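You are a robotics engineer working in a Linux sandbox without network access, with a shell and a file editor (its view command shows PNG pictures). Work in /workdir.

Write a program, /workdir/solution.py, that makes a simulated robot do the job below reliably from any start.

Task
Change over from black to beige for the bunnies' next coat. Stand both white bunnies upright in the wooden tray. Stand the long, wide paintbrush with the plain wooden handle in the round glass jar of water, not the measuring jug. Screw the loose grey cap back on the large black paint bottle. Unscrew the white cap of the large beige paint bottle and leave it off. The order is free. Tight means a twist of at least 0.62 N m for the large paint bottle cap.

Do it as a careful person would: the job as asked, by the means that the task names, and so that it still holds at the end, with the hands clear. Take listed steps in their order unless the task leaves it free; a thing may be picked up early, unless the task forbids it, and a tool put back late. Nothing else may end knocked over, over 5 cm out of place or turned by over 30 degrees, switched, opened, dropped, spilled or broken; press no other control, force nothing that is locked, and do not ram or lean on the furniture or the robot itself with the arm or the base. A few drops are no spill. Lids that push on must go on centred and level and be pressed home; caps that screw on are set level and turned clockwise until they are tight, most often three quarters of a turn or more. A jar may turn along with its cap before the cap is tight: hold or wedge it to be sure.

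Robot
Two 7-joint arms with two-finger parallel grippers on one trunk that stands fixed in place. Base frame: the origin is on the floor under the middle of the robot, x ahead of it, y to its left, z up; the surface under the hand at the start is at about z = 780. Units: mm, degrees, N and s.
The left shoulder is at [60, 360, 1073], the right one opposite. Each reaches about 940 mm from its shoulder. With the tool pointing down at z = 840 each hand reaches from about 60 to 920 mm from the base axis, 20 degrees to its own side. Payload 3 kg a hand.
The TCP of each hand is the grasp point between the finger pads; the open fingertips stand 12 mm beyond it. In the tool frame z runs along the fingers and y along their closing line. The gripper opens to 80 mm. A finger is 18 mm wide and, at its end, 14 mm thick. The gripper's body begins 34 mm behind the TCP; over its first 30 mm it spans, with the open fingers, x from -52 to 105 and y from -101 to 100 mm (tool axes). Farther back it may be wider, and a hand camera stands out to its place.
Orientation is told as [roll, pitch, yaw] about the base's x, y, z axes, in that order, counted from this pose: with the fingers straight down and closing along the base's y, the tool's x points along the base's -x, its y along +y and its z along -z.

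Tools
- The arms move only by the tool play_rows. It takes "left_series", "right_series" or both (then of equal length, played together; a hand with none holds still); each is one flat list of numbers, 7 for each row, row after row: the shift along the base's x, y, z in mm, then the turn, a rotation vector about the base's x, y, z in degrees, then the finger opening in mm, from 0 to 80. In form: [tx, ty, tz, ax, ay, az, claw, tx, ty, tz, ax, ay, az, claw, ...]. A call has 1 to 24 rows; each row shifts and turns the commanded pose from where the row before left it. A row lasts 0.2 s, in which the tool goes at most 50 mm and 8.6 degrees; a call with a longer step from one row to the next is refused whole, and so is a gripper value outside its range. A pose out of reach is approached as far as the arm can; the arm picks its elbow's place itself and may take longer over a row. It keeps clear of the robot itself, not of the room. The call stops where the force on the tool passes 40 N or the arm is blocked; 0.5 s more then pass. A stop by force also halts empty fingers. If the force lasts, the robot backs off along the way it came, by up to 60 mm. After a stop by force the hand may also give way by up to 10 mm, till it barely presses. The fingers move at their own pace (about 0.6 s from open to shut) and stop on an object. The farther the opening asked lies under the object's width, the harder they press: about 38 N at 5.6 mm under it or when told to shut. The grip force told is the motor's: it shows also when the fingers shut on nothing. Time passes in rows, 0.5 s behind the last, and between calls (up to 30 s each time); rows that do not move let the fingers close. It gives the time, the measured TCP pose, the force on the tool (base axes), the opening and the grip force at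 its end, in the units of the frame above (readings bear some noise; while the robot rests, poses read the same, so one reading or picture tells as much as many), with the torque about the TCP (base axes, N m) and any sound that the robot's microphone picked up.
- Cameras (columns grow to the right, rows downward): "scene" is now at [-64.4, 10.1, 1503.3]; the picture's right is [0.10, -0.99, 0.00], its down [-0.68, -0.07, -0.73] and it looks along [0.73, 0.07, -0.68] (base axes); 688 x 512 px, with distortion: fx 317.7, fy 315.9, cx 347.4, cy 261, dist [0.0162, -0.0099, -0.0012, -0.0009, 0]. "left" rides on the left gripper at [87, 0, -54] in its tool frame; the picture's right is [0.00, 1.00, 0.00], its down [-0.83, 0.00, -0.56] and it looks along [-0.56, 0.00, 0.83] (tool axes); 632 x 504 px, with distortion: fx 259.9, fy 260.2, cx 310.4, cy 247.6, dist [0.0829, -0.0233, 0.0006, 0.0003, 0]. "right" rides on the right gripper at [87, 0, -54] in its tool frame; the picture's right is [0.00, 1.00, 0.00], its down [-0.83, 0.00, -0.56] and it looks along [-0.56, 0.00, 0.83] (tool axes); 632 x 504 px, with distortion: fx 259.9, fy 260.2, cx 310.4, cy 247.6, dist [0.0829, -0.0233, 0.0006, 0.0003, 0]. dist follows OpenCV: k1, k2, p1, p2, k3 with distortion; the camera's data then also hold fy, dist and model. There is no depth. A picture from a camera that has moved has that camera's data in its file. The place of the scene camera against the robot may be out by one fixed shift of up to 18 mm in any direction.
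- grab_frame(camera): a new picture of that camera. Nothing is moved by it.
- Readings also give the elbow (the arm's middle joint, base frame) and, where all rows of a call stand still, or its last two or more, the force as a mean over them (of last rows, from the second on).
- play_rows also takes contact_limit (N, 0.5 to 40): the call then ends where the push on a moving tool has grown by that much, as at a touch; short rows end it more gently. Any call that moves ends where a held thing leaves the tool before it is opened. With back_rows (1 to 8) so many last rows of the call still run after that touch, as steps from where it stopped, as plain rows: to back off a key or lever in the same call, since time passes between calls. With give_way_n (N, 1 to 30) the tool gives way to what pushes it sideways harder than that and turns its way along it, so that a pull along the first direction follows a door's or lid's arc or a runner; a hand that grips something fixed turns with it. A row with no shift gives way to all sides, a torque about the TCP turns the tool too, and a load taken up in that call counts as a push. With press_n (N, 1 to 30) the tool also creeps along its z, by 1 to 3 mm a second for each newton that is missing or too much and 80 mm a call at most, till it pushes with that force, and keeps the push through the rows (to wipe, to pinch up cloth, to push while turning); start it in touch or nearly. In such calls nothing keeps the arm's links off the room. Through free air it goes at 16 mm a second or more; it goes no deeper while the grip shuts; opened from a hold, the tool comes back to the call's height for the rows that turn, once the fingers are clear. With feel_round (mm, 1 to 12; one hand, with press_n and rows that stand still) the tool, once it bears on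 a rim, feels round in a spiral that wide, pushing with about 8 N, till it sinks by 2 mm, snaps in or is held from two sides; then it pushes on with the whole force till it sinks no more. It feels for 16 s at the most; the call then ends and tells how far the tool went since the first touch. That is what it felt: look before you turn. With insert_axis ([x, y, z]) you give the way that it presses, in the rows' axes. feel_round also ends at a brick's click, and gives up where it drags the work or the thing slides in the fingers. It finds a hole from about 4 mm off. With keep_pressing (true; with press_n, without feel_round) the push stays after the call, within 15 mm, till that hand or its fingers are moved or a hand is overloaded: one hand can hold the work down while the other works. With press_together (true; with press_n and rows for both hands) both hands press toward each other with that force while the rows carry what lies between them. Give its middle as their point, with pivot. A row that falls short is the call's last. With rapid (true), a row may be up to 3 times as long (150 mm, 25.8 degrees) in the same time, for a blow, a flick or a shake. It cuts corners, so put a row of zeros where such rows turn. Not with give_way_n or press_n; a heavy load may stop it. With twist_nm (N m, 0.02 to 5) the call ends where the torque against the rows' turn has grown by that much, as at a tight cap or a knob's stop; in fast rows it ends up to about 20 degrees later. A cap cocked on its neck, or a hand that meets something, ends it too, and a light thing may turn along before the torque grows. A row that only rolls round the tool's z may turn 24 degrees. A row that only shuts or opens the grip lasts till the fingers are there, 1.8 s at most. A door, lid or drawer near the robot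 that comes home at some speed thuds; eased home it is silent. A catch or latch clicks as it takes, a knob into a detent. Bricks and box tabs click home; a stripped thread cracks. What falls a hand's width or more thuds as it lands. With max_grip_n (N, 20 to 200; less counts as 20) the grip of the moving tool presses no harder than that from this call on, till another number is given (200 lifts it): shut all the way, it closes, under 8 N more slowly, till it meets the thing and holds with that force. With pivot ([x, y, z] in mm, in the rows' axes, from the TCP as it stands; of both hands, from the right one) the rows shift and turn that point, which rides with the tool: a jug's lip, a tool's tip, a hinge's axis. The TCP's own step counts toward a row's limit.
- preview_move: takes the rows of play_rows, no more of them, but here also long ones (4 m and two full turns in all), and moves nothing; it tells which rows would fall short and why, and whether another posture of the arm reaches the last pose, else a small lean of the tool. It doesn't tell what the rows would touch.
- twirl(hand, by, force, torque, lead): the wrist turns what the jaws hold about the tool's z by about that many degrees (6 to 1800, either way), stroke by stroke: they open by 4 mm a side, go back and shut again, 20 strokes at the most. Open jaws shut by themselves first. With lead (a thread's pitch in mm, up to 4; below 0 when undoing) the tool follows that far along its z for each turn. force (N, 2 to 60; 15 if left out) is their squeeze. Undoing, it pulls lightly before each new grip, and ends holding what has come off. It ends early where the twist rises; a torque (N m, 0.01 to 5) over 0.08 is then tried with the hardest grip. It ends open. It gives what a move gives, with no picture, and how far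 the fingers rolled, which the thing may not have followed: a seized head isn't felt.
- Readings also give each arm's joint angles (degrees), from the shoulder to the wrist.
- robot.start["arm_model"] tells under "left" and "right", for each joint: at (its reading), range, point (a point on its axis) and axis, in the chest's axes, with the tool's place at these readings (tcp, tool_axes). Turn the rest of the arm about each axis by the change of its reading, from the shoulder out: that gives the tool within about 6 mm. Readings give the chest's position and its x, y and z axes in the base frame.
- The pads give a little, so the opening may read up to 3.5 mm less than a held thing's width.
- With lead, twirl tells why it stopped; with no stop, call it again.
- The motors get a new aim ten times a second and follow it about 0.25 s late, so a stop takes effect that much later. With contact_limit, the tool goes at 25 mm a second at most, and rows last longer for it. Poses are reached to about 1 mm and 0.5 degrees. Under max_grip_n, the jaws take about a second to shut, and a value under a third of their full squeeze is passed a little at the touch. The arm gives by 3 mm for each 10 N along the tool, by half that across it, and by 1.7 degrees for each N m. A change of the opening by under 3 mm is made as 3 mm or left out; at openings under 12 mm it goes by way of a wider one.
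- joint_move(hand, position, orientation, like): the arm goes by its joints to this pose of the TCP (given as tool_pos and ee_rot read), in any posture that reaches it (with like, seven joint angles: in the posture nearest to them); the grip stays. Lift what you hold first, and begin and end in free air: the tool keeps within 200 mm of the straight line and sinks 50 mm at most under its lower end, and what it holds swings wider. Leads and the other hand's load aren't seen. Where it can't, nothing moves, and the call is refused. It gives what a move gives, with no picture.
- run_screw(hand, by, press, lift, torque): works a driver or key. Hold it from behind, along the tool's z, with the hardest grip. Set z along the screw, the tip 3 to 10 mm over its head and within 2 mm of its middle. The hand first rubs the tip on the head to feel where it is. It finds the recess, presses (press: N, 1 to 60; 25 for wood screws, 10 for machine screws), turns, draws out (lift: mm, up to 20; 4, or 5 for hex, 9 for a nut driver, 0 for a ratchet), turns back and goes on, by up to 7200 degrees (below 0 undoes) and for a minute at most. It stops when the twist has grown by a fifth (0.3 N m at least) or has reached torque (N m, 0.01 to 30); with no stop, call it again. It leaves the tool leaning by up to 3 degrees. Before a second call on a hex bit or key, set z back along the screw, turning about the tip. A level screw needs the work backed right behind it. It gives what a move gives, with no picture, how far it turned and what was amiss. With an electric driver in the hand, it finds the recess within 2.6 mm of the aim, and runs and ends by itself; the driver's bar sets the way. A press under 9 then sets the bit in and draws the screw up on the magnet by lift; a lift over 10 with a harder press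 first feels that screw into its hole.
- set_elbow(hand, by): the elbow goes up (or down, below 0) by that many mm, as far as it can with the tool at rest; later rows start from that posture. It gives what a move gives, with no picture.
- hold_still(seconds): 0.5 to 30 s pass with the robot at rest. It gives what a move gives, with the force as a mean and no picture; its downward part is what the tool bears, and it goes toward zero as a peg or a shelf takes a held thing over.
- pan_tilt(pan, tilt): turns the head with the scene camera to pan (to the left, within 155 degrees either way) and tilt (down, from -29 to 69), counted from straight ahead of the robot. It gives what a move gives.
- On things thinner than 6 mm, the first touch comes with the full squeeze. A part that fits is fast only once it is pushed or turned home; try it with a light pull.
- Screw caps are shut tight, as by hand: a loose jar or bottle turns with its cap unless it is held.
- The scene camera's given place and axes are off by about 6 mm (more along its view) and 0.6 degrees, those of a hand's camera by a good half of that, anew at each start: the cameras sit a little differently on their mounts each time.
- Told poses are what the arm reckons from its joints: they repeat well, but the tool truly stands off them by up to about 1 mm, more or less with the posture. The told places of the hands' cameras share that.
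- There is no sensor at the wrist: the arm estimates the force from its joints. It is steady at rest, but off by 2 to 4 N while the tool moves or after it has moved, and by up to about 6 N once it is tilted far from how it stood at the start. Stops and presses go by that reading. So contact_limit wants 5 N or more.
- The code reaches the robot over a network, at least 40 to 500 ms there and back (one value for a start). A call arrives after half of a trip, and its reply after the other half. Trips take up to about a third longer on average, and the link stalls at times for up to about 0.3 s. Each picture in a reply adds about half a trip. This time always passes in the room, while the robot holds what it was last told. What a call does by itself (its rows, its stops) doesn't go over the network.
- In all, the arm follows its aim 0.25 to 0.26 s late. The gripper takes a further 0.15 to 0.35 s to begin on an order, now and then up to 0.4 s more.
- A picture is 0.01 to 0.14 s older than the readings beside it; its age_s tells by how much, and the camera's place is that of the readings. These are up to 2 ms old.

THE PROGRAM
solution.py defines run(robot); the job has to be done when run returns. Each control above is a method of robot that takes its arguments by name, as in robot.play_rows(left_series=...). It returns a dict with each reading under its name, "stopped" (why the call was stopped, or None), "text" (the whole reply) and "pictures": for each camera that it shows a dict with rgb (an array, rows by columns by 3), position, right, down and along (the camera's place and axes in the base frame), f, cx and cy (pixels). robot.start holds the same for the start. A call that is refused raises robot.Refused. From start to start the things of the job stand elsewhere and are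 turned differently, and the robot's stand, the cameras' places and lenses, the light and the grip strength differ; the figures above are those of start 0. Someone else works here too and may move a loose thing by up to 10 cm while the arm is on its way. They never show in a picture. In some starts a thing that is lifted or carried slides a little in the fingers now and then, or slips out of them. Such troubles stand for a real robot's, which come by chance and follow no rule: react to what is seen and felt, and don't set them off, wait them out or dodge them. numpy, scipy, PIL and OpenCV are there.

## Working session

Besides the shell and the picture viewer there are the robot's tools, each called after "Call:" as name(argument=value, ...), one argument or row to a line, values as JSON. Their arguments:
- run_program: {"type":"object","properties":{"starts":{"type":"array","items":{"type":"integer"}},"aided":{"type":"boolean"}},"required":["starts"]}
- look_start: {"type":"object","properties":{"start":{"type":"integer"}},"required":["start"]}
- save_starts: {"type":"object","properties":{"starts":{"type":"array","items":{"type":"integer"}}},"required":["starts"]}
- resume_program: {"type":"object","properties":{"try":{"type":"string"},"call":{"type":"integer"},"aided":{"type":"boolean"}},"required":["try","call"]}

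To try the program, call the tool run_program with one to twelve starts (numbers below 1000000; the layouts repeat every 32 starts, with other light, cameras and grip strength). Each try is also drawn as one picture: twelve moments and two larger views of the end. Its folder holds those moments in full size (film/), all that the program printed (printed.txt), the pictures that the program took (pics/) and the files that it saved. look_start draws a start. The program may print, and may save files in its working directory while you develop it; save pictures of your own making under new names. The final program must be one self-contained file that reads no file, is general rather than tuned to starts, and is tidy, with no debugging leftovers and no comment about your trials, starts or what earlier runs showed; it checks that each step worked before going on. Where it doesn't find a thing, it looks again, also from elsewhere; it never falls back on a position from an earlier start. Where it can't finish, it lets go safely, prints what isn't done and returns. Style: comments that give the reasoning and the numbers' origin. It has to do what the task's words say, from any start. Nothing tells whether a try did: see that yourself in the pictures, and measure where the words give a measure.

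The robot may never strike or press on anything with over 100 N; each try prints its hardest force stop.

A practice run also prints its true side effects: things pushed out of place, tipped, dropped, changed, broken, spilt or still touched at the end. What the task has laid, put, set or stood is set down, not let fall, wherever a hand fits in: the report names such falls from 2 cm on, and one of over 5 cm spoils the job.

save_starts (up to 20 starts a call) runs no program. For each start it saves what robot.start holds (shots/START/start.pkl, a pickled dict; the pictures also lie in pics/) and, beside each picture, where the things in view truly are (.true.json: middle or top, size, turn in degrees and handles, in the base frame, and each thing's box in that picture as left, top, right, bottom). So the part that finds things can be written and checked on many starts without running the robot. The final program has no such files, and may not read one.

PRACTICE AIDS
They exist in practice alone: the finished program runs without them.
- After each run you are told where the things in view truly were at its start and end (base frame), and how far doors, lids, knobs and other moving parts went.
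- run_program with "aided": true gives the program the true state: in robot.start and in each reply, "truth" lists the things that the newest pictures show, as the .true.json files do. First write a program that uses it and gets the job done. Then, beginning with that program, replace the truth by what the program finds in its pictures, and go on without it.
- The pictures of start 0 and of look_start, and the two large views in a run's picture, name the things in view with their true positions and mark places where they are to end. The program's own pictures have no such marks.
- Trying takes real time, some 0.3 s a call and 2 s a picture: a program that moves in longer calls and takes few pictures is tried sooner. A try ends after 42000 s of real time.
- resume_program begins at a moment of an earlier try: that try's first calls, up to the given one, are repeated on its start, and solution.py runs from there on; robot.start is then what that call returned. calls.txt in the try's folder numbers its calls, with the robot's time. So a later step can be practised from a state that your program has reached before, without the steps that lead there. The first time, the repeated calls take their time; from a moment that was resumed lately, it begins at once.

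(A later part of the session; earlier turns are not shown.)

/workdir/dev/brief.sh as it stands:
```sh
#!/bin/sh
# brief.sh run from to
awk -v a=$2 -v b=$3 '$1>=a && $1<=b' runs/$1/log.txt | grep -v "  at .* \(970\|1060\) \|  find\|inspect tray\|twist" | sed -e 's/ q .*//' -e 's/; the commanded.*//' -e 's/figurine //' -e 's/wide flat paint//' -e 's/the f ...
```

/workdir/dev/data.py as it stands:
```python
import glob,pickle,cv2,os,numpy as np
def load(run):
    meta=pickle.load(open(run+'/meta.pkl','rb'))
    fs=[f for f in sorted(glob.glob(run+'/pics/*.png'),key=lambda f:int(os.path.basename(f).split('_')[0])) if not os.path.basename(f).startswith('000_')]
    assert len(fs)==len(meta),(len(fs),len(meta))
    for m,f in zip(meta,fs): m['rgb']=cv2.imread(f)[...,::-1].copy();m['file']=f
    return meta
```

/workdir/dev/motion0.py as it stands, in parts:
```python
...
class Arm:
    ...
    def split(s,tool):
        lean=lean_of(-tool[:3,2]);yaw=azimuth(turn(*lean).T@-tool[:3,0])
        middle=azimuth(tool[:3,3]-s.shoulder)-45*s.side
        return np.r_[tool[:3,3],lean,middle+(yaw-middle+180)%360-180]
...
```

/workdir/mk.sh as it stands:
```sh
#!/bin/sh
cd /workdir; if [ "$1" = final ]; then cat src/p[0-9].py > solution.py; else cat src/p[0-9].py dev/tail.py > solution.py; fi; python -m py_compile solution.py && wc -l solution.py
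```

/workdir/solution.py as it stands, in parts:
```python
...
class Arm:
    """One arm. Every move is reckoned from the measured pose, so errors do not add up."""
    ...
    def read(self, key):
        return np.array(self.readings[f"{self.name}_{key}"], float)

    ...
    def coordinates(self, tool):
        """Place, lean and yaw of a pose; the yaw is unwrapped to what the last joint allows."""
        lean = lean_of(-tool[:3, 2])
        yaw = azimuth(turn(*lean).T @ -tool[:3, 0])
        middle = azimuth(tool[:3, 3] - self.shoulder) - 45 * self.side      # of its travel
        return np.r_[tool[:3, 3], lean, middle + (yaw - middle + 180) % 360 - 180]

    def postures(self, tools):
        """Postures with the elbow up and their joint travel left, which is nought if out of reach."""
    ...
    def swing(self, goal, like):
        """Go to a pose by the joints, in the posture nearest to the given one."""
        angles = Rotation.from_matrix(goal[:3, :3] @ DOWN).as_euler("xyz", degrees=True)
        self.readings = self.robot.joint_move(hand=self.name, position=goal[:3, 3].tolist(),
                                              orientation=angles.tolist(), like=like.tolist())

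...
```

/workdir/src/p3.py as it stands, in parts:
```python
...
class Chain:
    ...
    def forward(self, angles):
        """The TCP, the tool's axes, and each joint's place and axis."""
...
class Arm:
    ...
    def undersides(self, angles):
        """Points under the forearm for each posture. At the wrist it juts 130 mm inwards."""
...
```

```bash
cd /workdir && sh dev/brief.sh 041_start301 634 790 | cut -c1-220; grep -n "stops so far" runs/041_start301/log.txt | head -12 | cut -c1-400; ls runs/041_start301; cat dev/tail.py
```

```text
 634.6 TRUE bunny 626 294 817 yaw -54.0 tilt 103
 637.6 TRUE bunny 626 294 979 yaw -54.0 tilt 103
 637.6 SLID BUNNY 4 -0 -1 -2 opening 49.1 of 49.1
 644.2 TRUE bunny 437 133 1002 yaw 119.0 tilt 24
 653.6 TRUE bunny 436 133 849 yaw 119.0 tilt 24
 653.6 at left 428 129 834 32 -45 0 -143
 659.2 TRUE bunny 436 134 814 yaw 119.0 tilt 24
 659.2 stop left 428.0 130.0 798.1 31.4 -45.3 0.0 -143.5 | stops so far: 1 stopped in row 24 (left hand): contact
 659.2 lowered -0.3 0.6 -3.5
 661.0 TRUE bunny 429 121 810 yaw 139.0 tilt 0
 679.6 TRUE large paint bottle 515 122 851 yaw 115.0 tilt 0
 679.6 TRUE large paint bottle cap 515 122 919 yaw 115.0 tilt 0
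 694.1 inspect second bunny BUNNY(430 120 780 y144 r0 c0.51 e0.75) err 0.9 -0.6
 694.1 grasp -18 ('left', '-12 0 29', 'cost 8')
 742.6 at left 420 110 860 4 -21 0 -214
 742.6 still second bunny True
 748.9 TRUE bunny 429 122 811 yaw 136.0 tilt 6
 748.9 grip left 25.7 F 41.1 T 0.11
 750.9 TRUE bunny 430 122 835 yaw 136.0 tilt 6
 750.9 SLID BUNNY -1 -1 -1 6 opening 25.7 of 25.7
 752.5 TRUE bunny 430 122 835 yaw 121.0 tilt 6
 754.6 TRUE bunny 429 121 835 yaw 151.0 tilt 6
 756.5 TRUE bunny 429 122 926 yaw 151.0 tilt 6
 761.7 TRUE bunny 369 368 926 yaw -69.0 tilt 8
 766.5 TRUE bunny 368 369 866 yaw -69.0 tilt 8
 766.5 at left 363 382 866 5 20 -0 -58
 766.5 still tray True
 768.9 TRUE bunny 370 370 840 yaw -69.0 tilt 8
 773.1 TRUE bunny 370 369 816 yaw -69.0 tilt 8
 773.1 stop left 363.8 382.1 816.9 5.3 20.4 -0.0 -58.3 | stops so far: 6, the hardest at 89 N stopped in row 18 (left hand): contact
 773.1 lowered 0.6 0.2 1.4
 775.0 TRUE bunny 366 369 815 yaw -71.0 tilt 0
112: 432.5    stop left 648.1 298.0 824.6 8.2 -22.7 0.0 20.2 | stops so far: 1 stopped in row 16 (left hand): the arm was blocked (forearm on something outside); the commanded pose is now the measured one
121: 443.5    stop left 644.9 291.0 798.6 -9.4 -22.9 0.0 -22.6 | stops so far: 1 stopped in row 23 (left hand): the force on the tool changed by as much as was asked; the commanded pose now lies on the row's line, as far along as the tool got
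168: 659.2    stop left 428.0 130.0 798.1 31.4 -45.3 0.0 -143.5 | stops so far: 1 stopped in row 24 (left hand): the force on the tool changed by as much as was asked; the commanded pose now lies on the row's line, as far along as the tool got
197: 773.1    stop left 363.8 382.1 816.9 5.3 20.4 -0.0 -58.3 | stops so far: 6, the hardest at 89 N stopped in row 18 (left hand): the force on the tool changed by as much as was asked; the commanded pose now lies on the row's line, as far along as the tool got
229: 866.1    stop right 469.8 -150.8 912.4 0.1 -0.1 0.0 -0.4 | stops so far: 6, the hardest at 89 N stopped in row 4 (right hand): the held thing left the tool; the commanded pose is now the measured one
273:1035.8    stop right 625.8 -46.2 951.9 0.0 -0.2 0.0 67.6 | stops so far: 6, the hardest at 89 N stopped in row 7 (right hand): the force on the tool changed by as much as was asked; the commanded pose now lies on the row's line, as far along as the tool got
277:1052.2    stop right 471.6 -142.1 809.1 -0.2 0.0 0.0 -0.1 | stops so far: 6, the hardest at 89 N stopped in row 14 (right hand): the force on the tool changed by as much as was asked; the commanded pose now lies on the row's line, as far along as the tool got
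320:1226.8    stop right 625.6 -46.1 939.1 0.2 0.2 -0.0 67.4 | stops so far: 6, the hardest at 89 N stopped in row 16 (right hand): the force on the tool changed by as much as was asked; the commanded pose now lies on the row's line, as far along as the tool got
323:1231.0    stop right 625.8 -44.5 927.1 0.2 0.9 -0.0 67.5 | stops so far: 6, the hardest at 89 N stopped in row 5 (right hand): it sank and bears again, or is held from two sides; the commanded pose is now the measured one
343:1297.6    stop right 624.7 -45.9 922.7 -0.3 0.0 0.0 42.0 | stops so far: 6, the hardest at 89 N stopped in row 21 (right hand): the torque grew by the amount asked; the commanded pose is now the measured one
402:1477.4    stop right 475.1 0.6 795.0 -0.3 -0.3 0.0 31.4 | stops so far: 6, the hardest at 89 N stopped in row 23 (right hand): the force on the tool changed by as much as was asked; the commanded pose now lies on the row's line, as far along as the tool got
calls.txt
film
film.png
log.txt
meta.pkl
pics
printed.txt
solution.py


# ---- dev logging
import pickle, time, traceback
_MAXT,_MAXS=12,3000
_L=open('log.txt','w');_meta=[];_T={};_now=[0];_seen=set()
def _log(*a): print('%6.1f'%_now[0],*a,file=_L,flush=True)
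def _f(a,n=1): return ' '.join(('%.'+str(n)+'f')%v for v in np.ravel(a))
_NAMES={id(v):k for k,v in list(globals().items()) if isinstance(v,Shape)}
_NAMES.update({id(c):n for n,l in(('GREY_CAP',GREY_CAPS),('WHITE_CAP',WHITE_CAPS)) for c in l})
_NAMES.update({id(c):'BRUSH' for c in PROPPED_BRUSHES});_NAMES[id(PROPPED_BUNNY)]='BUNNY'
_TN={'BUNNY':'bunny figurine','TRAY':'wooden tray','BRUSH':'wide flat paintbrush','JAR':'rinse jar','GREY_CAP':'large paint bottle cap','WHITE_CAP':'large paint bottle cap','WET_BRUSH':'rinse jar'}
def _s(x):
    n=_NAMES[id(x.shape)];out='%s(%s y%.0f r%d c%.2f e%.2f)'%(n,_f(x.spot,0),x.yaw,x.rest,x.colour,x.edges)
    c=apply(x.pose,[0,0,29.5 if n=='BUNNY' else 0]);ts=_T.get(_TN.get(n,'large paint bottle'),[])
    if ts:
        t=min(ts,key=lambda t:np.linalg.norm((c-t['centre'])[:2]));out+=' err %s'%_f((c-t['centre'])[:2])
    return out
def _truth(r):
    new={}
    for t in r.get('truth') or []:
        if 'centre' in t and t['name'] in (*_TN.values(),'large paint bottle'): new.setdefault(t['name'],[]).append(t)
    for n,ts in new.items():
        for t in ts:
            k=(n,*np.round(np.array(t['centre'])/4),round(t['tilt']/6))
            if not any(o['name']==n and np.linalg.norm(np.subtract(o['centre'],t['centre']))<2.5 and abs(o['tilt']-t['tilt'])<4 and abs((o['yaw']-t['yaw']+180)%360-180)<6 for o in _T.get(n,[])):
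                _log('      TRUE',n,_f(t['centre'],0),'yaw',t['yaw'],'tilt',t['tilt'])
        _T[n]=ts+[o for o in _T.get(n,[]) if all(np.linalg.norm(np.subtract(o['centre'],t['centre']))>8 for t in ts)][:4]
def _wrap(cls,name,after):
    old=getattr(cls,name) if cls else globals()[name]
    def new(*a,**k):
        r=old(*a,**k);after(r,*a,**k);return r
    setattr(cls,name,new) if cls else globals().__setitem__(name,new)
_play=Arm.play
def _p(self,rows,**k):
    if _now[0]>_MAXS: raise _Cap()
    try: return _play(self,rows,**k)
    finally:
        r=self.readings;_now[0]=r['time'];_truth(r);t=r['text']
        if self.load:
            L=self.load;n=_NAMES[id(L.shape)];P=self.pose@L.pose;c=apply(P,[0,0,{'BUNNY':29.5,'BRUSH':5}.get(n,12)]);ts=[x for x in r.get('truth') or [] if x['name']==_TN[n] and 'centre' in x]
            if ts:
                x=min(ts,key=lambda x:np.linalg.norm(c-x['centre']));d=np.r_[(x['centre']-c)@self.pose[:3,:3],x['tilt']-np.degrees(np.arccos(min(1,P[2,2])))]
                if np.abs(d-getattr(L,'dev',0)).max()>4 and np.abs(d[:3]).max()<70: L.dev=d;_log('  SLID',n,_f(d,0),'opening',self.read('opening'),'of',L.width)
        if r['stopped'] or 'leant' in t and 'stops so far' not in t: _log('   stop',self.name,_f(self.coordinates(self.pose)),'|',' '.join(t.split('head pan')[1].split('\n')[1:])[:260])
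Arm.play=_p
def _snap(self,screens=()):
    r=self.robot.grab_frame(camera=self.name);p=r['pictures'][self.name];_truth(r)
    v=View(p,self.pose,float(self.read('opening')),self.mount,[*screens,*([apply(self.pose,h) for h in self.load.hulls] if self.load else [])])
    q={k:x for k,x in p.items() if k!='rgb'};q.update(truth=r.get('truth'),cam=self.name,tag=traceback.extract_stack()[-2].name,tool=v.tool,opening=v.opening,screens=v.screens,time=_now[0]);_meta.append(q);pickle.dump(_meta,open('meta.pkl','wb'));v.n=len(_meta)-1
    return v
Arm.snap=_snap
_wrap(Job,'find',lambda r,s,n,v,*a,**k:_log('  find',n,'v%d+%d'%(v[0].n,len(v)),*[_s(x) for x in r[:2]]))
_wrap(Job,'inspect',lambda r,s,n,*a:_log('inspect',n,_s(r)))
_wrap(Job,'still_there',lambda r,s,n,a:_log('still',n,r))
_wrap(Job,'brush_stands',lambda r,s:_log('wet',r,_s(s.things['wet brush'])))
_wrap(Job,'take_hold',lambda r,s,n,*a:_log('held',_s(s.things[n]),r[1],'q',_f(s.holder.read('joint angles'),0),'ik',_f(s.holder.postures(s.holder.pose[None])[0],0)))
_wrap(Job,'lower',lambda r,s,a,t,w:_log('lowered',_f((a.pose-t)[:3,3])))
_wrap(Job,'travel_alone',lambda r,s,a,g:_log('  at',a.name,_f(a.coordinates(g),0),'q',_f(a.read('joint angles'),0)))
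_wrap(Arm,'grip',lambda r,s,o:o==0 and _log('  grip',s.name,r,'F',s.read('grip_force'),'T',s.read('torque')[2]))
_wrap(Arm,'twist',lambda r,s,d,n,**k:_log('  twist',d,'%.1f'%r[0],'T',s.read('torque')[2],'other',s.readings[('left' if s.side<0 else 'right')+'_torque'][2],'F',_f(s.read('ft_force')),'z',s.pose[2,3]))
_wrap(None,'best_transfer',lambda r,*a:_log('grasp %.0f'%r[0],r[1] and (r[1].name,_f(r[2].pose[:3,3],0),'cost %.0f'%r[2].cost)))
_print=print
class _Cap(BaseException): pass
_nt=[0]
def _init(self,*a):
    import sys;f=sys._getframe(1).f_locals
    if 'goal' in f: _log('  goal',_f(f['self'].coordinates(f['goal']),0),'is',_f(f['self'].coordinates(f['self'].pose),0),'joints',_f(f['self'].read('joint angles'),0))
    Exception.__init__(self,*a);_log('TROUBLE',*a);_nt[0]+=1
    if _nt[0]>=_MAXT: raise _Cap()
Trouble.__init__=_init
_run=run
def run(robot):
    _truth(robot.start);t0=time.process_time()
    try: _run(robot)
    except _Cap: print('DEV CAP')
    finally: print('time %.0f cpu %.0f pictures %d'%(_now[0],time.process_time()-t0,len(_meta)))
```

```bash
cd /workdir && sed -n 160,198p runs/041_start301/log.txt | cut -c1-260; awk '{print}' runs/041_start301/calls.txt | grep -n "" | awk 'NR<4' | cut -c1-200; grep -n "t=6[5-9][0-9]\|  6[5-9][0-9]\." runs/041_start301/calls.txt | head -5 | cut -c1-200
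```

```text
 630.7       TRUE bunny figurine 630 305 817 yaw -144.0 tilt 103
 634.6       TRUE bunny figurine 626 294 817 yaw -54.0 tilt 103
 637.6       TRUE bunny figurine 626 294 979 yaw -54.0 tilt 103
 637.6   SLID BUNNY 4 -0 -1 -2 opening 49.1 of 49.1
 644.2       TRUE bunny figurine 437 133 1002 yaw 119.0 tilt 24
 653.6       TRUE bunny figurine 436 133 849 yaw 119.0 tilt 24
 653.6   at left 428 129 834 32 -45 0 -143 q 120 43 -68 149 -49 21 -39
 659.2       TRUE bunny figurine 436 134 814 yaw 119.0 tilt 24
 659.2    stop left 428.0 130.0 798.1 31.4 -45.3 0.0 -143.5 | stops so far: 1 stopped in row 24 (left hand): the force on the tool changed by as much as was asked; the commanded pose now lies on the row's line, as far along as the tool got
 659.2 lowered -0.3 0.6 -3.5
 661.0       TRUE bunny figurine 429 121 810 yaw 139.0 tilt 0
 679.6       TRUE large paint bottle 515 122 851 yaw 115.0 tilt 0
 679.6       TRUE large paint bottle cap 515 122 919 yaw 115.0 tilt 0
 680.8   at left 424 146 970 0 -0 0 -88 q 146 29 -115 148 34 51 -83
 683.7   at left 408 136 970 0 -0 0 -33 q 33 -14 -0 151 -1 43 0
 694.1   at left 406 118 970 0 -0 0 22 q 27 -13 8 150 3 43 55
 694.1   find second bunny v59+3 BUNNY(430 120 780 y144 r0 c0.51 e0.75) err 0.9 -0.6
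 694.1   find second bunny v59+3 BUNNY(430 120 780 y144 r0 c0.51 e0.75) err 0.9 -0.6
 694.1 inspect second bunny BUNNY(430 120 780 y144 r0 c0.51 e0.75) err 0.9 -0.6
 694.1 grasp -18 ('left', '-12 0 29', 'cost 8')
 742.6   at left 420 110 860 4 -21 0 -214 q 42 5 -11 152 -63 14 -123
 742.6   find second bunny v62+1 BUNNY(430 120 780 y145 r0 c0.48 e0.91) err 1.2 -1.1
 742.6 still second bunny True
 748.9       TRUE bunny figurine 429 122 811 yaw 136.0 tilt 6
 748.9   grip left 25.7 F 41.1 T 0.11
 750.9       TRUE bunny figurine 430 122 835 yaw 136.0 tilt 6
 750.9   SLID BUNNY -1 -1 -1 6 opening 25.7 of 25.7
 752.5       TRUE bunny figurine 430 122 835 yaw 121.0 tilt 6
 754.6       TRUE bunny figurine 429 121 835 yaw 151.0 tilt 6
 756.5       TRUE bunny figurine 429 122 926 yaw 151.0 tilt 6
 761.7       TRUE bunny figurine 369 368 926 yaw -69.0 tilt 8
 766.5       TRUE bunny figurine 368 369 866 yaw -69.0 tilt 8
 766.5   at left 363 382 866 5 20 -0 -58 q -1 -6 -1 160 -8 47 -54
 766.5   find tray v63+1 TRAY(377 402 780 y76 r0 c0.74 e0.64) err -6.2 -27.5 TRAY(415 393 780 y116 r0 c0.66 e0.03) err 31.8 -37.0
 766.5 still tray True
 768.9       TRUE bunny figurine 370 370 840 yaw -69.0 tilt 8
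 773.1       TRUE bunny figurine 370 369 816 yaw -69.0 tilt 8
 773.1    stop left 363.8 382.1 816.9 5.3 20.4 -0.0 -58.3 | stops so far: 6, the hardest at 89 N stopped in row 18 (left hand): the force on the tool changed by as much as was asked; the commanded pose now lies on the row's line, as far along as the tool got
 773.1 lowered 0.6 0.2 1.4
1:1 2.6 s play_rows
2:2 3.9 s joint_move
3:3 6.7 s play_rows
```

```bash
cd /workdir && awk '$2>=630 && $2<=775' runs/041_start301/calls.txt | cut -c1-200; cat runs/041_start301/printed.txt | head -20; ls runs/041_start301/film
```

```text
204 630.7 s play_rows
205 634.6 s play_rows
206 637.6 s play_rows
207 643.0 s play_rows
208 644.2 s play_rows
209 645.5 s play_rows
210 646.4 s joint_move
211 653.6 s play_rows
212 659.2 s play_rows
213 661.0 s play_rows
214 663.0 s play_rows
215 665.0 s play_rows
216 668.4 s play_rows
217 669.3 s joint_move
218 670.9 s joint_move
219 672.1 s joint_move
220 673.4 s joint_move
221 674.7 s joint_move
222 676.1 s joint_move
223 679.6 s play_rows
224 680.8 s play_rows
225 680.9 s grab_frame
226 683.7 s play_rows
227 684.5 s joint_move
228 688.1 s joint_move
229 689.0 s joint_move
230 690.3 s joint_move
231 691.4 s joint_move
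232 691.5 s grab_frame
233 694.1 s play_rows
234 694.3 s grab_frame
235 726.1 s play_rows
236 727.4 s play_rows
237 732.8 s play_rows
238 735.8 s play_rows
239 737.0 s play_rows
240 742.6 s play_rows
241 742.7 s grab_frame
242 746.9 s play_rows
243 748.9 s play_rows
244 750.9 s play_rows
245 752.5 s play_rows
246 754.6 s play_rows
247 756.5 s play_rows
248 761.7 s play_rows
249 763.1 s joint_move
250 766.5 s play_rows
251 766.6 s grab_frame
252 768.9 s play_rows
253 773.1 s play_rows
254 775.0 s play_rows
While standing the bunnies in the tray: the load slipped out of the left hand.
While standing the bunnies in the tray: the left hand did not get to its goal: stopped in row 16 (left hand): the arm was blocked (forearm on something outside); the commanded pose is now the measured one.
While screwing the grey cap onto the black bottle: the load slipped out of the right hand.
While screwing the grey cap onto the black bottle: the load did not touch down where it should.
All done.
time 1735 cpu 815 pictures 142
00_0s.png
01_67s.png
02_93s.png
03_134s.png
04_218s.png
05_363s.png
06_518s.png
07_680s.png
08_950s.png
09_1332s.png
10_1477s.png
11_1735s.png
```

```bash
cd /workdir && ./mk.sh final && cat >> solution.py <<'EOF'


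def run(robot):
    print(robot.start["text"][:1500])
    print(list(robot.start.keys()))
    import pickle
    if "arm_model" not in robot.start:
        print("no arm model"); 
    arm = Arm(robot, "left")
    tool, now = arm.pose, arm.read("joint angles")
    print(arm.coordinates(tool).round(1), now)
    best, margin = arm.postures(tool[None])
    print(best.round(0), margin)
    robot.grab_frame(camera="scene")
    off = np.abs(best - now).max()
    for like in np.linspace(now, best[0], int(np.ceil(off / 22)) + 1)[1:3]:
        arm.swing(tool, like)
        print(like.round(0), arm.read("joint angles"), arm.coordinates(arm.pose).round(1), arm.read("elbow"), arm.readings["stopped"])
        print(arm.readings["text"].split("head pan")[1])
        robot.grab_frame(camera="scene")
EOF
```

```text
1782 solution.py
```

Call:
resume_program(
  try="041_start301",
  call=216,
  aided=true,
)

```text
start 301: the program ran to its end; ended at 672 s after 5 calls; force stops 1, the hardest at 56 N; side effects: none; picture: runs/042_start301/film.png
truly, at the start (base frame, mm): bunny figurine middle [701.0, 229.0, 810.0], turned 145.0 degrees; wooden tray top [383.0, 430.0, 785.0], turned -104.0 degrees; bunny figurine middle [599.0, 133.0, 810.0], turned -153.0 degrees; wide flat paintbrush middle [585.0, -256.0, 785.0], turned 82.0 degrees; rinse jar middle [351.0, -361.0, 828.0], turned 75.0 degrees; large paint bottle middle [627.0, -48.0, 851.0], turned -112.0 degrees; large paint bottle middle [516.0, 126.0, 851.0], turned 108.0 degrees; large paint bottle cap middle [516.0, 126.0, 919.0], turned 108.0 degrees; paint cup middle [675.0, -270.0, 798.0], turned -90.0 degrees; lower palette sheet middle [677.0, 140.0, 780.0], its own corners [[555.0,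 276.0, 783.0], [568.0, 11.0, 781.0], [792.0, 9.0, 780.0], [785.0, 290.0, 786.0]], 100% lying open; small paint bottle cap middle [860.0, -315.0, 865.0], turned -76.0 degrees; upper palette sheet middle [681.0, 133.0, 781.0], its own corners [[554.0, 270.0, 783.0], [585.0, -13.0, 787.0], [799.0, -4.0, 785.0], [784.0, 288.0, 787.0]], 100% lying open; paint cup middle [695.0, -195.0, 798.0], turned -90.0 degrees; small paint bottle cap middle [868.0, -383.0, 865.0], turned -91.0 degrees; banding wheel plate middle [650.0, 495.0, 820.0], turned to 0.0 degrees (shut 0.0, open 360.0); fine paintbrush middle [803.0, -529.0, 862.0], turned 153.0 degrees
truly, at the end (base frame, mm): bunny figurine middle [430.0, 121.0, 810.0], turned 132.0 degrees; wooden tray top [383.0, 430.0, 785.0], turned -104.0 degrees; bunny figurine middle [398.0, 489.0, 815.0], turned -158.0 degrees; wide flat paintbrush middle [585.0, -256.0, 785.0], turned 82.0 degrees; rinse jar middle [351.0, -361.0, 828.0], turned 75.0 degrees; large paint bottle middle [627.0, -48.0, 851.0], turned -112.0 degrees; large paint bottle middle [529.0, 117.0, 851.0], turned 114.0 degrees; large paint bottle cap middle [529.0, 117.0, 919.0], turned 114.0 degrees; lower palette sheet middle [677.0, 140.0, 780.0], its own corners [[555.0, 276.0, 783.0], [568.0, 11.0, 781.0], [792.0, 9.0, 780.0], [785.0, 290.0, 786.0]], 100% lying open; upper palette sheet middle [681.0, 133.0, 781.0], its own corners [[554.0, 270.0, 783.0], [585.0, -13.0, 786.0], [799.0, -4.0, 785.0], [784.0, 288.0, 787.0]], 100% lying open; large paint bottle cap middle [470.0, -150.0, 792.0], turned -90.0 degrees; wooden tray middle [383.0, 430.0, 791.0], turned -104.0 degrees; cleaning rag middle [633.0, -587.0, 781.0], its own corners [[541.0,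 -508.0, 781.0], [553.0, -675.0, 781.0], [720.0, -664.0, 783.0], [708.0, -497.0, 781.0]], 100% lying open; paint cup middle [713.0, -118.0, 798.0], turned -90.0 degrees; paint cup middle [695.0, -195.0, 798.0], turned -90.0 degrees; fine paintbrush middle [803.0, -529.0, 862.0], turned 153.0 degrees
truly, parts that move: banding wheel plate turns from 0 (shut) to 360 (open) degrees: 0 at the start, 0 to 0 on the way, 0 at the end; craft dryer switch slides from 0 (shut) to 12 (open) mm: 0 at the start, 0 to 0 on the way, 0 at the end
time: 668.4
left_tool_pos: [423.8, 146.1, 974.0]
left_ee_rot: [-0.2, 0.1, -87.8]
left_ft_force: [-0.4, -1.7, 0.0]
left_mean force: [-0.51, -1.53, 0.17]
left_torque: [0.02, -0.12, 0.01]
left_opening: 79.9
left_grip_force: 0.0
left_joint angles: [150.2, 26.0, -119.0, 147.6, 29.9, 50.0, -79.6]
left_elbow: [6.9, 247.1, 1375.1]
right_tool_pos: [399.6, -500.1, 1059.6]
right_ee_rot: [0.2, 0.2, 0.0]
right_ft_force: [0.2, 1.1, -1.3]
right_mean force: [0.04, 1.04, -1.23]
right_torque: [-0.22, 0.12, -0.13]
right_opening: 79.9
right_grip_force: 0.0
right_joint angles: [-25.3, -31.4, 2.7, 151.1, 1.7, 60.5, -23.9]
right_elbow: [-24.1, -316.1, 1386.0]
left joints allow a turn about the tool's z of: [130.0, -220.0]
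chest position: [0.1, 0.1, 1073.0]
chest axes: [[1.0, 0.0, 0.0], [0.0, 1.0, 0.0], [0.0, 0.0, 1.0]]
head pan, tilt: [5.5, 46.6]
stops so far: 1
['stopped', 'text', 'time', 'left_tool_pos', 'left_ee_rot', 'left_ft_force', 'left_mean force', 'left_torque', 'left_opening', 'left_grip_force', 'left_joint angles', 'left_elbow', 'right_tool_pos', 'right_ee_rot', 'right_ft_force', 'right_mean force', 'right_torque', 'right_opening', 'right_grip_force', 'right_joint angles', 'right_elbow', "left joints allow a turn about the tool's z of", 'chest position', 'chest axes', 'head pan, tilt', 'stops so far', 'truth', 'pictures', 'arm_model']
[ 4.238e+02  1.461e+02  9.740e+02  1.000e-01  2.000e-01 -0.000e+00
 -8.780e+01] [ 150.2   26.  -119.   147.6   29.9   50.   -79.6]
[[ 30. -13.   0. 149.   0.  44. -57.]] [24.9527275]
[130.  19. -99. 148.  25.  49. -76.] [ 147.9   27.7 -116.8  147.4   32.2   51.1  -81.4] [ 4.236e+02  1.460e+02  9.739e+02  2.000e-01  2.000e-01 -0.000e+00
 -8.780e+01] [   2.  237. 1370.] None
, tilt: [5.5, 46.6]
stops so far: 1
[110.  13. -79. 148.  20.  48. -72.] [127.7   8.8 -96.1 142.7  20.9  41.1 -53.6] [450.8 116.2 929.   -3.7   3.4   0.  -68.9] [ 101.   278.9 1387. ] stopped (left hand): the force on the tool passed its limit at 56 N (the readings are from after the stop); the commanded pose is now the measured one
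, tilt: [5.5, 46.6]
stops so far: 2, the hardest at 56 N
stopped (left hand): the force on the tool passed its limit at 56 N (the readings are from after the stop); the commanded pose is now the measured one
```

View /workdir/runs/041_start301/film/07_680s.png

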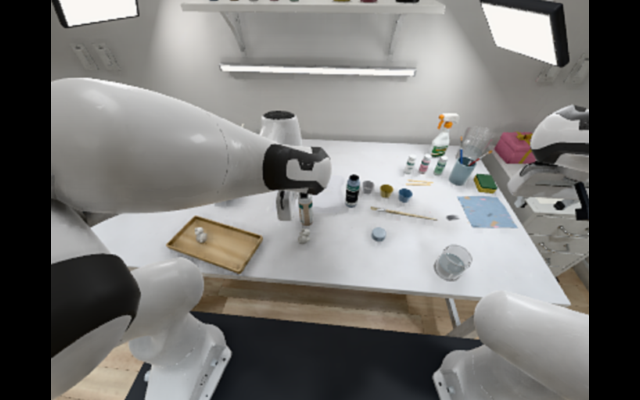

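```bash
cd /workdir && ./mk.sh && python3 - <<'EOF'
import glob,collections,itertools
c=collections.Counter()
for f in sorted(glob.glob('runs/03[5-9]_*/calls.txt')+glob.glob('runs/04[01]_*/calls.txt')):
    L=[l.split() for l in open(f)]
    prev=0
    for k,g in itertools.groupby(L,key=lambda l:l[3]):
        g=list(g)
        if k=='joint_move':
            c[len(g)]+=1
            ts=[prev]+[float(x[1]) for x in g]
            d=[round(b-a,1) for a,b in zip(ts,ts[1:])]
            if len(g)>=3 or max(d)>2.2: print(f.split('/')[1],g[0][:2],d)
        prev=float(g[-1][1])
print(c,len(glob.glob('runs/03[5-9]_*/calls.txt')+glob.glob('runs/04[01]_*/calls.txt')))
EOF
cat dev/lib.py; cat src/p0.py
```

```text
1859 solution.py
036_start167 ['157', '358.1'] [1.3, 1.8, 2.2, 2.7]
036_start167 ['163', '368.9'] [1.4, 1.7, 1.4]
036_start171 ['104', '262.8'] [1.5, 1.4, 1.5]
036_start171 ['499', '1234.0'] [1.7, 1.6, 1.9]
036_start172 ['174', '384.6'] [1.3, 1.3, 1.2]
036_start172 ['375', '806.9'] [1.4, 1.2, 1.3]
036_start172 ['557', '1174.7'] [1.3, 1.4, 1.3]
036_start176 ['109', '253.1'] [1.5, 1.9, 2.5]
036_start176 ['114', '262.1'] [1.5, 1.9, 2.0]
036_start178 ['326', '788.6'] [1.6, 1.4, 1.5]
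036_start261 ['103', '252.4'] [1.2, 1.4, 1.4]
036_start261 ['208', '487.0'] [1.2, 1.2, 1.2]
036_start261 ['226', '525.3'] [1.2, 1.2, 1.2]
036_start293 ['66', '164.3'] [1.3, 1.4, 1.3]
036_start293 ['209', '491.2'] [1.3, 1.2, 1.3]
036_start293 ['230', '533.8'] [1.3, 1.2, 1.2]
037_start171 ['104', '262.8'] [1.5, 1.4, 1.5]
038_start182 ['558', '1694.8'] [1.5, 1.4, 1.5]
038_start183 ['401', '1068.3'] [1.4, 1.5, 1.5]
038_start183 ['478', '1330.7'] [1.4, 1.5, 1.4]
038_start184 ['203', '527.2'] [1.5, 1.3, 5.1, 1.5, 1.2, 1.6, 1.4]
038_start184 ['354', '934.8'] [1.7, 1.6, 1.7]
039_start189 ['198', '520.1'] [1.5, 1.6, 1.5]
039_start190 ['289', '676.9'] [4.4]
039_start191 ['389', '1001.8'] [1.3, 1.2, 1.3]
039_start193 ['144', '345.9'] [1.4, 1.4, 1.4]
040_start183 ['166', '411.8'] [1.5, 1.7, 1.5, 1.5]
040_start183 ['221', '543.0'] [1.5, 1.4, 1.4]
040_start183 ['339', '832.1'] [1.5, 1.8, 2.2]
040_start191 ['218', '529.1'] [1.2, 1.5, 1.4]
041_start300 ['276', '722.0'] [1.2, 1.2, 1.3]
041_start301 ['217', '669.3'] [0.9, 1.6, 1.2, 1.3, 1.3, 1.4]
041_start301 ['227', '684.5'] [0.8, 3.6, 0.9, 1.3, 1.1]
041_start301 ['328', '951.7'] [1.2, 1.3, 1.2]
041_start304 ['59', '136.9'] [1.2, 1.6, 1.5]
041_start304 ['197', '612.1'] [1.2, 1.3, 1.3]
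041_start304 ['223', '663.4'] [1.4, 1.9, 2.3]
Counter({1: 724, 2: 354, 3: 31, 4: 2, 7: 1, 6: 1, 5: 1}) 39
import sys,glob,pickle,os,time
sys.path[:0]=['/workdir/dev','/workdir']
from data import load
from mont import mont
for _f in sorted(glob.glob('/workdir/src/p[0-9].py')): exec(compile(open(_f).read(),_f,'exec'))
GREY_CAP,WHITE_CAP=GREY_CAPS[0],WHITE_CAPS[0]
ranked_grasps=choices
def best_grasp(*a): return best_transfer(*a)[:3]
np.set_printoptions(precision=2,suppress=True,linewidth=170)
def views(run,cal=True):
    m=load(run);V=[]
    for p in m:
        v=View(p,p['tool'],p['opening'],MOUNT,[]);v.tag=p['tag'];v.cam=p['cam'];v.truth=p['truth'];v.p=p;V.append(v)
    for h in('left','right'):
        f=run+f'/mount_{h}.npy'
        if not os.path.exists(f) or cal=='new': np.save(f,calibrate_mount([v for v in V if v.cam==h][:3]))
        for v in V:
            if v.cam==h and cal: v.mount=np.load(f)
    return V
def truth(V):
    T={}
    for v in V:
        for t in v.truth:
            if 'centre' in t: T[(t['name'],tuple(t['centre']))]=t
    g=lambda n:[t for (k,c),t in T.items() if k==n]
    o={'bunnies':g('bunny figurine'),'jar':g('rinse jar')[0],'brush':g('wide flat paintbrush')[0],'tray':g('wooden tray')[0]}
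    caps=sorted(g('large paint bottle cap'),key=lambda t:t['centre'][2]);o['cap']=caps[0]
    b=sorted(g('large paint bottle'),key=lambda t:np.hypot(*np.subtract(t['centre'],caps[-1]['centre'])[:2]));o['beige'],o['black']=b[0],b[-1]
    return o
RUNS=sorted(glob.glob('/workdir/runs/010_*'))
def warp(v,o,a,b,w,h,img=None):
    i,j=np.meshgrid(np.arange(w),np.arange(h));P=np.array(o)+i[...,None]*np.array(a)+j[...,None]*np.array(b)
    uv=v.pixels(P.reshape(-1,3))[0].reshape(h,w,2)
    return cv2.remap(v.rgb if img is None else img,uv,None,cv2.INTER_CUBIC)
class Run:
    """lazy views of a full run"""
    def __init__(s,run):
        s.run=run=run if run.startswith('/') else '/workdir/runs/'+run;s.meta=pickle.load(open(run+'/meta.pkl','rb'))
        s.files=[f for f in sorted(glob.glob(run+'/pics/*.png'),key=lambda f:int(os.path.basename(f).split('_')[0])) if not os.path.basename(f).startswith('000_')]
        s.mount={}
        for h in('left','right'):
            f=run+f'/mount_{h}.npy'
            if not os.path.exists(f): np.save(f,calibrate_mount([s[i] for i in [i for i,m in enumerate(s.meta) if m['cam']==h][:4]]))
            s.mount[h]=np.load(f)
    def __getitem__(s,i):
        if isinstance(i,slice): return [s[k] for k in range(*i.indices(len(s.meta)))]
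        p=dict(s.meta[i]);p['rgb']=cv2.imread(s.files[i])[...,::-1].copy()
        v=View(p,p['tool'],p['opening'],s.mount.get(p['cam'],MOUNT),p['screens'] if 'screens' in p else [apply(p['tool'],h) for h in p['load']]);v.truth=p['truth'];v.n=i;v.time=p['time'];return v
    def tagged(s,tag): return [i for i,m in enumerate(s.meta) if m['tag']==tag]
def drawn(v,*things,mask=True):
    im=v.rgb[...,::-1].copy()
    if mask: im[v.clear==0]=im[v.clear==0]*[1,.7,.7]
    for t in things:
        P,_=t.shape.outline(apply(np.linalg.inv(t.pose),v.eye))
        for u in v.pixels(apply(t.pose,P))[0]: cv2.circle(im,(int(round(u[0])),int(round(u[1]))),1,(0,0,255),-1)
    return im
def S(x): return '(%.1f %.1f y%.0f r%d c%.2f e%.2f)'%(*x.spot[:2],x.yaw,x.rest,x.colour,x.edges)
"""Change the paint over from black to beige.

Both bunnies go into the tray, the grey cap is screwed onto the black bottle, the
white cap comes off the beige bottle and the wide brush is stood in the water jar.

Things are found with the hand cameras by matching simple models of their colours
and outlines. Every grasp is chosen from a family of grasps by how much room it
leaves round the hand and how far the joints stay from their limits. A step that
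goes wrong raises Trouble; the hands then let go, the bench is surveyed again and
the step is begun anew.

Units are mm, degrees and N. A pose is a 4 x 4 matrix in the base frame.
"""
from collections import namedtuple
from contextlib import suppress
from functools import cached_property
from itertools import product

import cv2
import numpy as np
from scipy import ndimage
from scipy.optimize import minimize
from scipy.spatial.transform import Rotation

TABLE = 780.0                       # height of the bench top
OPEN = 80.0                         # widest opening of the fingers
DOWN = np.diag([-1.0, 1.0, -1.0])   # tool axes with the fingers straight down
UP = np.array([0.0, 0.0, 1.0])


class Trouble(Exception):
    """A step did not go as planned."""


# ------------------------------------------------------------------ geometry

def turn(x=0.0, y=0.0, z=0.0):
    """Rotation matrix of a rotation vector in degrees."""
    return Rotation.from_rotvec([x, y, z], degrees=True).as_matrix()


def turn_between(a, b):
    """Rotation vector in degrees that takes the axes of pose a to those of b."""
    return Rotation.from_matrix(b[:3, :3] @ a[:3, :3].T).as_rotvec(degrees=True)


def pose(place=(0, 0, 0), axes=np.eye(3)):
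    matrix = np.eye(4)
    matrix[:3, :3], matrix[:3, 3] = axes, place
    return matrix


def raised(start, by):
    return pose(by * UP) @ start


def upright_tool(xy, z, yaw):
    return pose([xy[0], xy[1], z], turn(z=yaw) @ DOWN)


def apply(matrix, points):
    return np.asarray(points) @ matrix[:3, :3].T + matrix[:3, 3]


def unit(vectors):
    vectors = np.asarray(vectors, float)
    return vectors / np.maximum(np.linalg.norm(vectors, axis=-1, keepdims=True), 1e-9)


def heading(degrees):
    """Level unit vector(s) with that azimuth."""
    angle = np.radians(degrees)
    return np.stack([np.cos(angle), np.sin(angle), 0 * angle], -1)


def directions(count):
    """Unit vectors spread evenly over the sphere, on a spiral with the golden angle."""
    z = (2 * np.arange(count)[:, None] + 1) / count - 1
    return heading(137.5 * np.arange(count)) * np.sqrt(1 - z * z) + z * UP


def azimuth(vector):
    return np.degrees(np.arctan2(vector[1], vector[0]))


def apart(a, b):
    """Level distance between two poses."""
    return np.linalg.norm(a[:2, 3] - b[:2, 3])


def lean_of(axis):
    """Rotation vector of the shortest turn that takes the vertical to this axis."""
    return unit(np.cross(UP, axis)) * np.degrees(np.arccos(np.clip(axis[2], -1, 1)))


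def grid(*axes):
    """All combinations of the given coordinates, one point a row."""
    return np.stack(np.meshgrid(*axes, indexing="ij"), -1).reshape(-1, len(axes))
```

```bash
cd /workdir && sh dev/brief.sh 039_start190 660 680; cd dev && cat > t1.py <<'EOF'
from lib import *
import pickle
st=pickle.load(open(sorted(glob.glob('/workdir/shots/*/start.pkl'))[0],'rb'))
class R: start=st
arm=Arm(R,'left')
for q in ([42,33,-29,130,27,1,13],):
    tcp,ax,j,a=arm.chain.forward(np.array([q],float))
    print(tcp,ax[0][:,2]);print(j[0]);u=arm.undersides(np.array([q],float))[0];print(u[np.argsort(u[:,2])[:5]])
print(arm.chain.low,arm.chain.high)
EOF
python3 t1.py; sed -n 100,114p ../runs/041_start301/log.txt | cut -c1-200; grep -n "class Room" -A45 ../src/p2.py
```

```text
 661.3 TRUE bunny 418 3 810 yaw -22.0 tilt 0
 661.3 stop right 428.5 2.0 805.2 37.2 -3.0 0.0 83.9 | stops so far: 1
 667.2 TROUBLE the right hand did not get to its goal: it fell short
 671.7 TROUBLE the right hand did not get to its goal: it fell short
[[647.91 291.7  826.15]] [ 0.39  0.13 -0.91]
[[  59.9   360.   1072.9 ]
 [  59.9   360.   1072.9 ]
 [ 187.78  244.84 1337.97]
 [ 259.54  234.09 1298.68]
 [ 487.13  255.69  979.27]
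 [ 487.13  255.69  979.27]
 [ 608.92  278.53  917.28]]
[[499.23 186.85 918.25]
 [514.23 171.85 918.25]
 [499.23 156.85 918.25]
 [484.23 171.85 918.25]
 [508.53 211.31 921.55]]
[-164.  -99.  -60.   30. -164.  -33. -209.] [164.  99.  60. 174. 164. 179. 119.]
 383.6 lowered -0.6 0.4 0.5
 399.4   at left 400 500 1060 0 -0 0 0 q -23 -31 0 151 -0 61 -22
 402.1 grasp -inf None
 402.1 grasp -25 ('left', '2 1 15', 'cost 0')
 418.3   at left 624 301 848 -10 -23 0 -23 q -10 23 20 136 35 -2 -51
 418.3   find first bunny v40+1 BUNNY(638 298 780 y241 r2 c0.59 e0.71) err 2.2 0.2 BUNNY(776 416 780 y352 r1 c0.19 e0.32) err 144.8 121.3
 418.3 still first bunny True
 424.4       TRUE bunny figurine 630 299 792 yaw -105.0 tilt 104
 424.4   grip left 49.3 F 40.5 T -0.12
 426.4       TRUE bunny figurine 630 300 817 yaw -105.0 tilt 104
 428.9       TRUE bunny figurine 634 305 818 yaw -151.0 tilt 103
 432.5       TRUE bunny figurine 631 294 819 yaw -63.0 tilt 101
 432.5    stop left 648.1 298.0 824.6 8.2 -22.7 0.0 20.2 | stops so far: 1 stopped in row 16 (left hand): the arm was blocked (forearm on something outside); the commanded pose is now the measured one
 432.5   goal 648 299 823 9 -23 0 22 is 648 298 825 8 -23 0 20 joints 42 33 -29 130 27 1 13
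 432.5 TROUBLE the left hand did not get to its goal: stopped in row 16 (left hand): the arm was blocked (forearm on something outside); the commanded pose is now the measured one
426:class Room:
427-    """Tells how far a hand stays from what stands on the bench."""
428-    GAPS = (3, 6, 9, 12, 18, 24)
429-
430-    def __init__(self, heights):
431-        grown = [cv2.dilate(heights, disc(gap)) for gap in self.GAPS]
432-        # Fingertips have to go almost down to the bench or to the tray's floor.
433-        self.tops = [TABLE + high + np.where(high > Tray.FLOOR + 1, gap, 1)
434-                     for gap, high in zip(self.GAPS, grown)]
435-
436-    def gaps_at(self, places):
437-        """The widest of GAPS, or nought, that each row of points of the base frame keeps."""
438-        cells = cell_of(places)
439-        return np.max([gap * (places[..., 2] >= top[cells]).all(1)
440-                       for gap, top in zip(self.GAPS, self.tops)], 0)
441-
442-    def gaps(self, tools, points):
443-        """The same for points of the tool frame, at each tool pose."""
444-        return np.concatenate([self.gaps_at(points @ some[:, :3, :3].transpose(0, 2, 1) + some[:, None, :3, 3])
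445-                               for some in np.array_split(tools, 1 + len(tools) // 400)])
```

```bash
cd /workdir && sh dev/brief.sh 041_start305 0 480 | grep -v "find\|TRUE paint\|TRUE wooden" | head -70; echo; sh dev/brief.sh 041_start306 0 250 | grep "TRUE\|inspect\|grasp\|TROUB" | head -40
```

```text
 0.0 TRUE bunny 774 -61 810 yaw -53.0 tilt 0
 0.0 TRUE bunny 715 65 810 yaw 25.0 tilt 0
 0.0 TRUE brush 635 -356 785 yaw 82.0 tilt 1
 0.0 TRUE rinse jar 394 -307 828 yaw 11.0 tilt 0
 0.0 TRUE large paint bottle 677 -148 851 yaw -112.0 tilt 0
 0.0 TRUE large paint bottle 490 -113 851 yaw -176.0 tilt 0
 0.0 TRUE large paint bottle cap 490 -113 919 yaw -177.0 tilt 0
 0.0 TRUE large paint bottle cap 520 -250 792 yaw -90.0 tilt 0
 92.5 inspect first bunny BUNNY(714 65 780 y31 r0 c0.62 e0.69) err -1.0 0.2
 125.7 inspect second bunny BUNNY(774 -60 780 y311 r0 c0.52 e0.66) err -0.2 0.8
 125.7 grasp -4 ('left', '-12 0 29', 'cost 0')
 144.7 at left 704 59 864 0 -0 0 31
 144.7 still first bunny True
 152.8 grip left 25.6 F 36.1 T 0.03
 155.0 TRUE bunny 715 65 835 yaw 26.0 tilt 1
 157.6 TRUE bunny 715 64 834 yaw -19.0 tilt 1
 161.3 TRUE bunny 715 67 836 yaw 71.0 tilt 1
 163.0 TRUE bunny 715 67 879 yaw 71.0 tilt 1
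 166.3 TRUE bunny 471 100 879 yaw 25.0 tilt 1
 168.1 TRUE bunny 471 100 866 yaw 25.0 tilt 1
 168.1 at left 460 94 864 0 0 -0 30
 168.1 still tray True
 170.8 TRUE bunny 471 100 841 yaw 25.0 tilt 1
 175.4 TRUE bunny 471 101 815 yaw 25.0 tilt 1
 175.4 stop left 460.0 94.3 813.5 0.1 0.2 -0.0 30.2 | stopped in row 19 (left hand): contact
 175.4 lowered -0.2 0.2 -0.5
 193.1 grasp -inf None
 193.1 grasp -inf None
 195.6 grip right 0.0 F 27.9 T -0.08
 204.8 at right 751 -60 906 0 -25 0 0
 210.3 stop right 774.3 -60.4 854.2 -0.1 -25.2 0.0 -0.4 | stopped in row 7 (right hand): contact
 215.0 TRUE bunny 779 -61 810 yaw -72.0 tilt 0
 217.2 TROUBLE there was no room to grasp the second bunny
 322.8 inspect first bunny BUNNY(470 102 785 y31 r0 c0.48 e0.79) err -0.5 0.5
 414.4 inspect second bunny BUNNY(779 -59 780 y294 r0 c0.46 e0.73) err 0.2 1.8
 414.4 grasp -inf None
 414.4 grasp -inf None
 447.1 grip right 0.0 F 28.6 T 0.15
 454.1 at right 756 -59 906 0 -25 0 0
 459.6 stop right 779.3 -59.3 854.1 -0.0 -24.8 0.0 -0.1 | stopped in row 7 (right hand): contact
 464.3 TRUE bunny 799 -72 810 yaw -77.0 tilt 0
 466.5 TROUBLE there was no room to grasp the second bunny

 0.0 TRUE bunny 630 7 810 yaw 134.0 tilt 0
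 0.0 TRUE bunny 693 149 810 yaw 1.0 tilt 0
 0.0 TRUE brush 535 -356 785 yaw 82.0 tilt 1
 0.0 TRUE rinse jar 331 -589 828 yaw -90.0 tilt 0
 0.0 TRUE large paint bottle 577 -148 851 yaw -112.0 tilt 0
 0.0 TRUE large paint bottle 335 11 851 yaw -142.0 tilt 0
 0.0 TRUE large paint bottle cap 420 -250 792 yaw -90.0 tilt 0
 0.0 TRUE large paint bottle cap 335 11 919 yaw -142.0 tilt 0
 3.6 TRUE wooden tray 351 337 791 yaw -13.0 tilt 0
 103.0 inspect first bunny BUNNY(630 6 780 y140 r0 c0.70 e0.75) err 0.2 -0.5
 140.2 inspect second bunny BUNNY(692 150 780 y8 r0 c0.65 e0.82) err -1.0 0.8
 140.2 grasp -7 ('left', '-12 0 29', 'cost 0')
 167.0 TRUE bunny 630 7 835 yaw 134.0 tilt 0
 169.8 TRUE bunny 631 7 835 yaw 90.0 tilt 0
 173.8 TRUE bunny 630 7 834 yaw 179.0 tilt 0
 175.7 TRUE bunny 630 7 879 yaw 179.0 tilt 0
 180.3 TRUE bunny 410 323 879 yaw -125.0 tilt 1
 185.5 TRUE bunny 409 324 865 yaw -125.0 tilt 1
 188.8 TRUE bunny 410 323 840 yaw -126.0 tilt 0
 193.3 TRUE bunny 410 323 815 yaw -126.0 tilt 0
 211.8 grasp -inf None
 211.8 grasp -inf None
 235.0 TRUE bunny 713 141 816 yaw 7.0 tilt 30
 237.4 TRUE bunny 705 145 810 yaw 13.0 tilt 0
 237.4 TROUBLE there was no room to grasp the second bunny
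```

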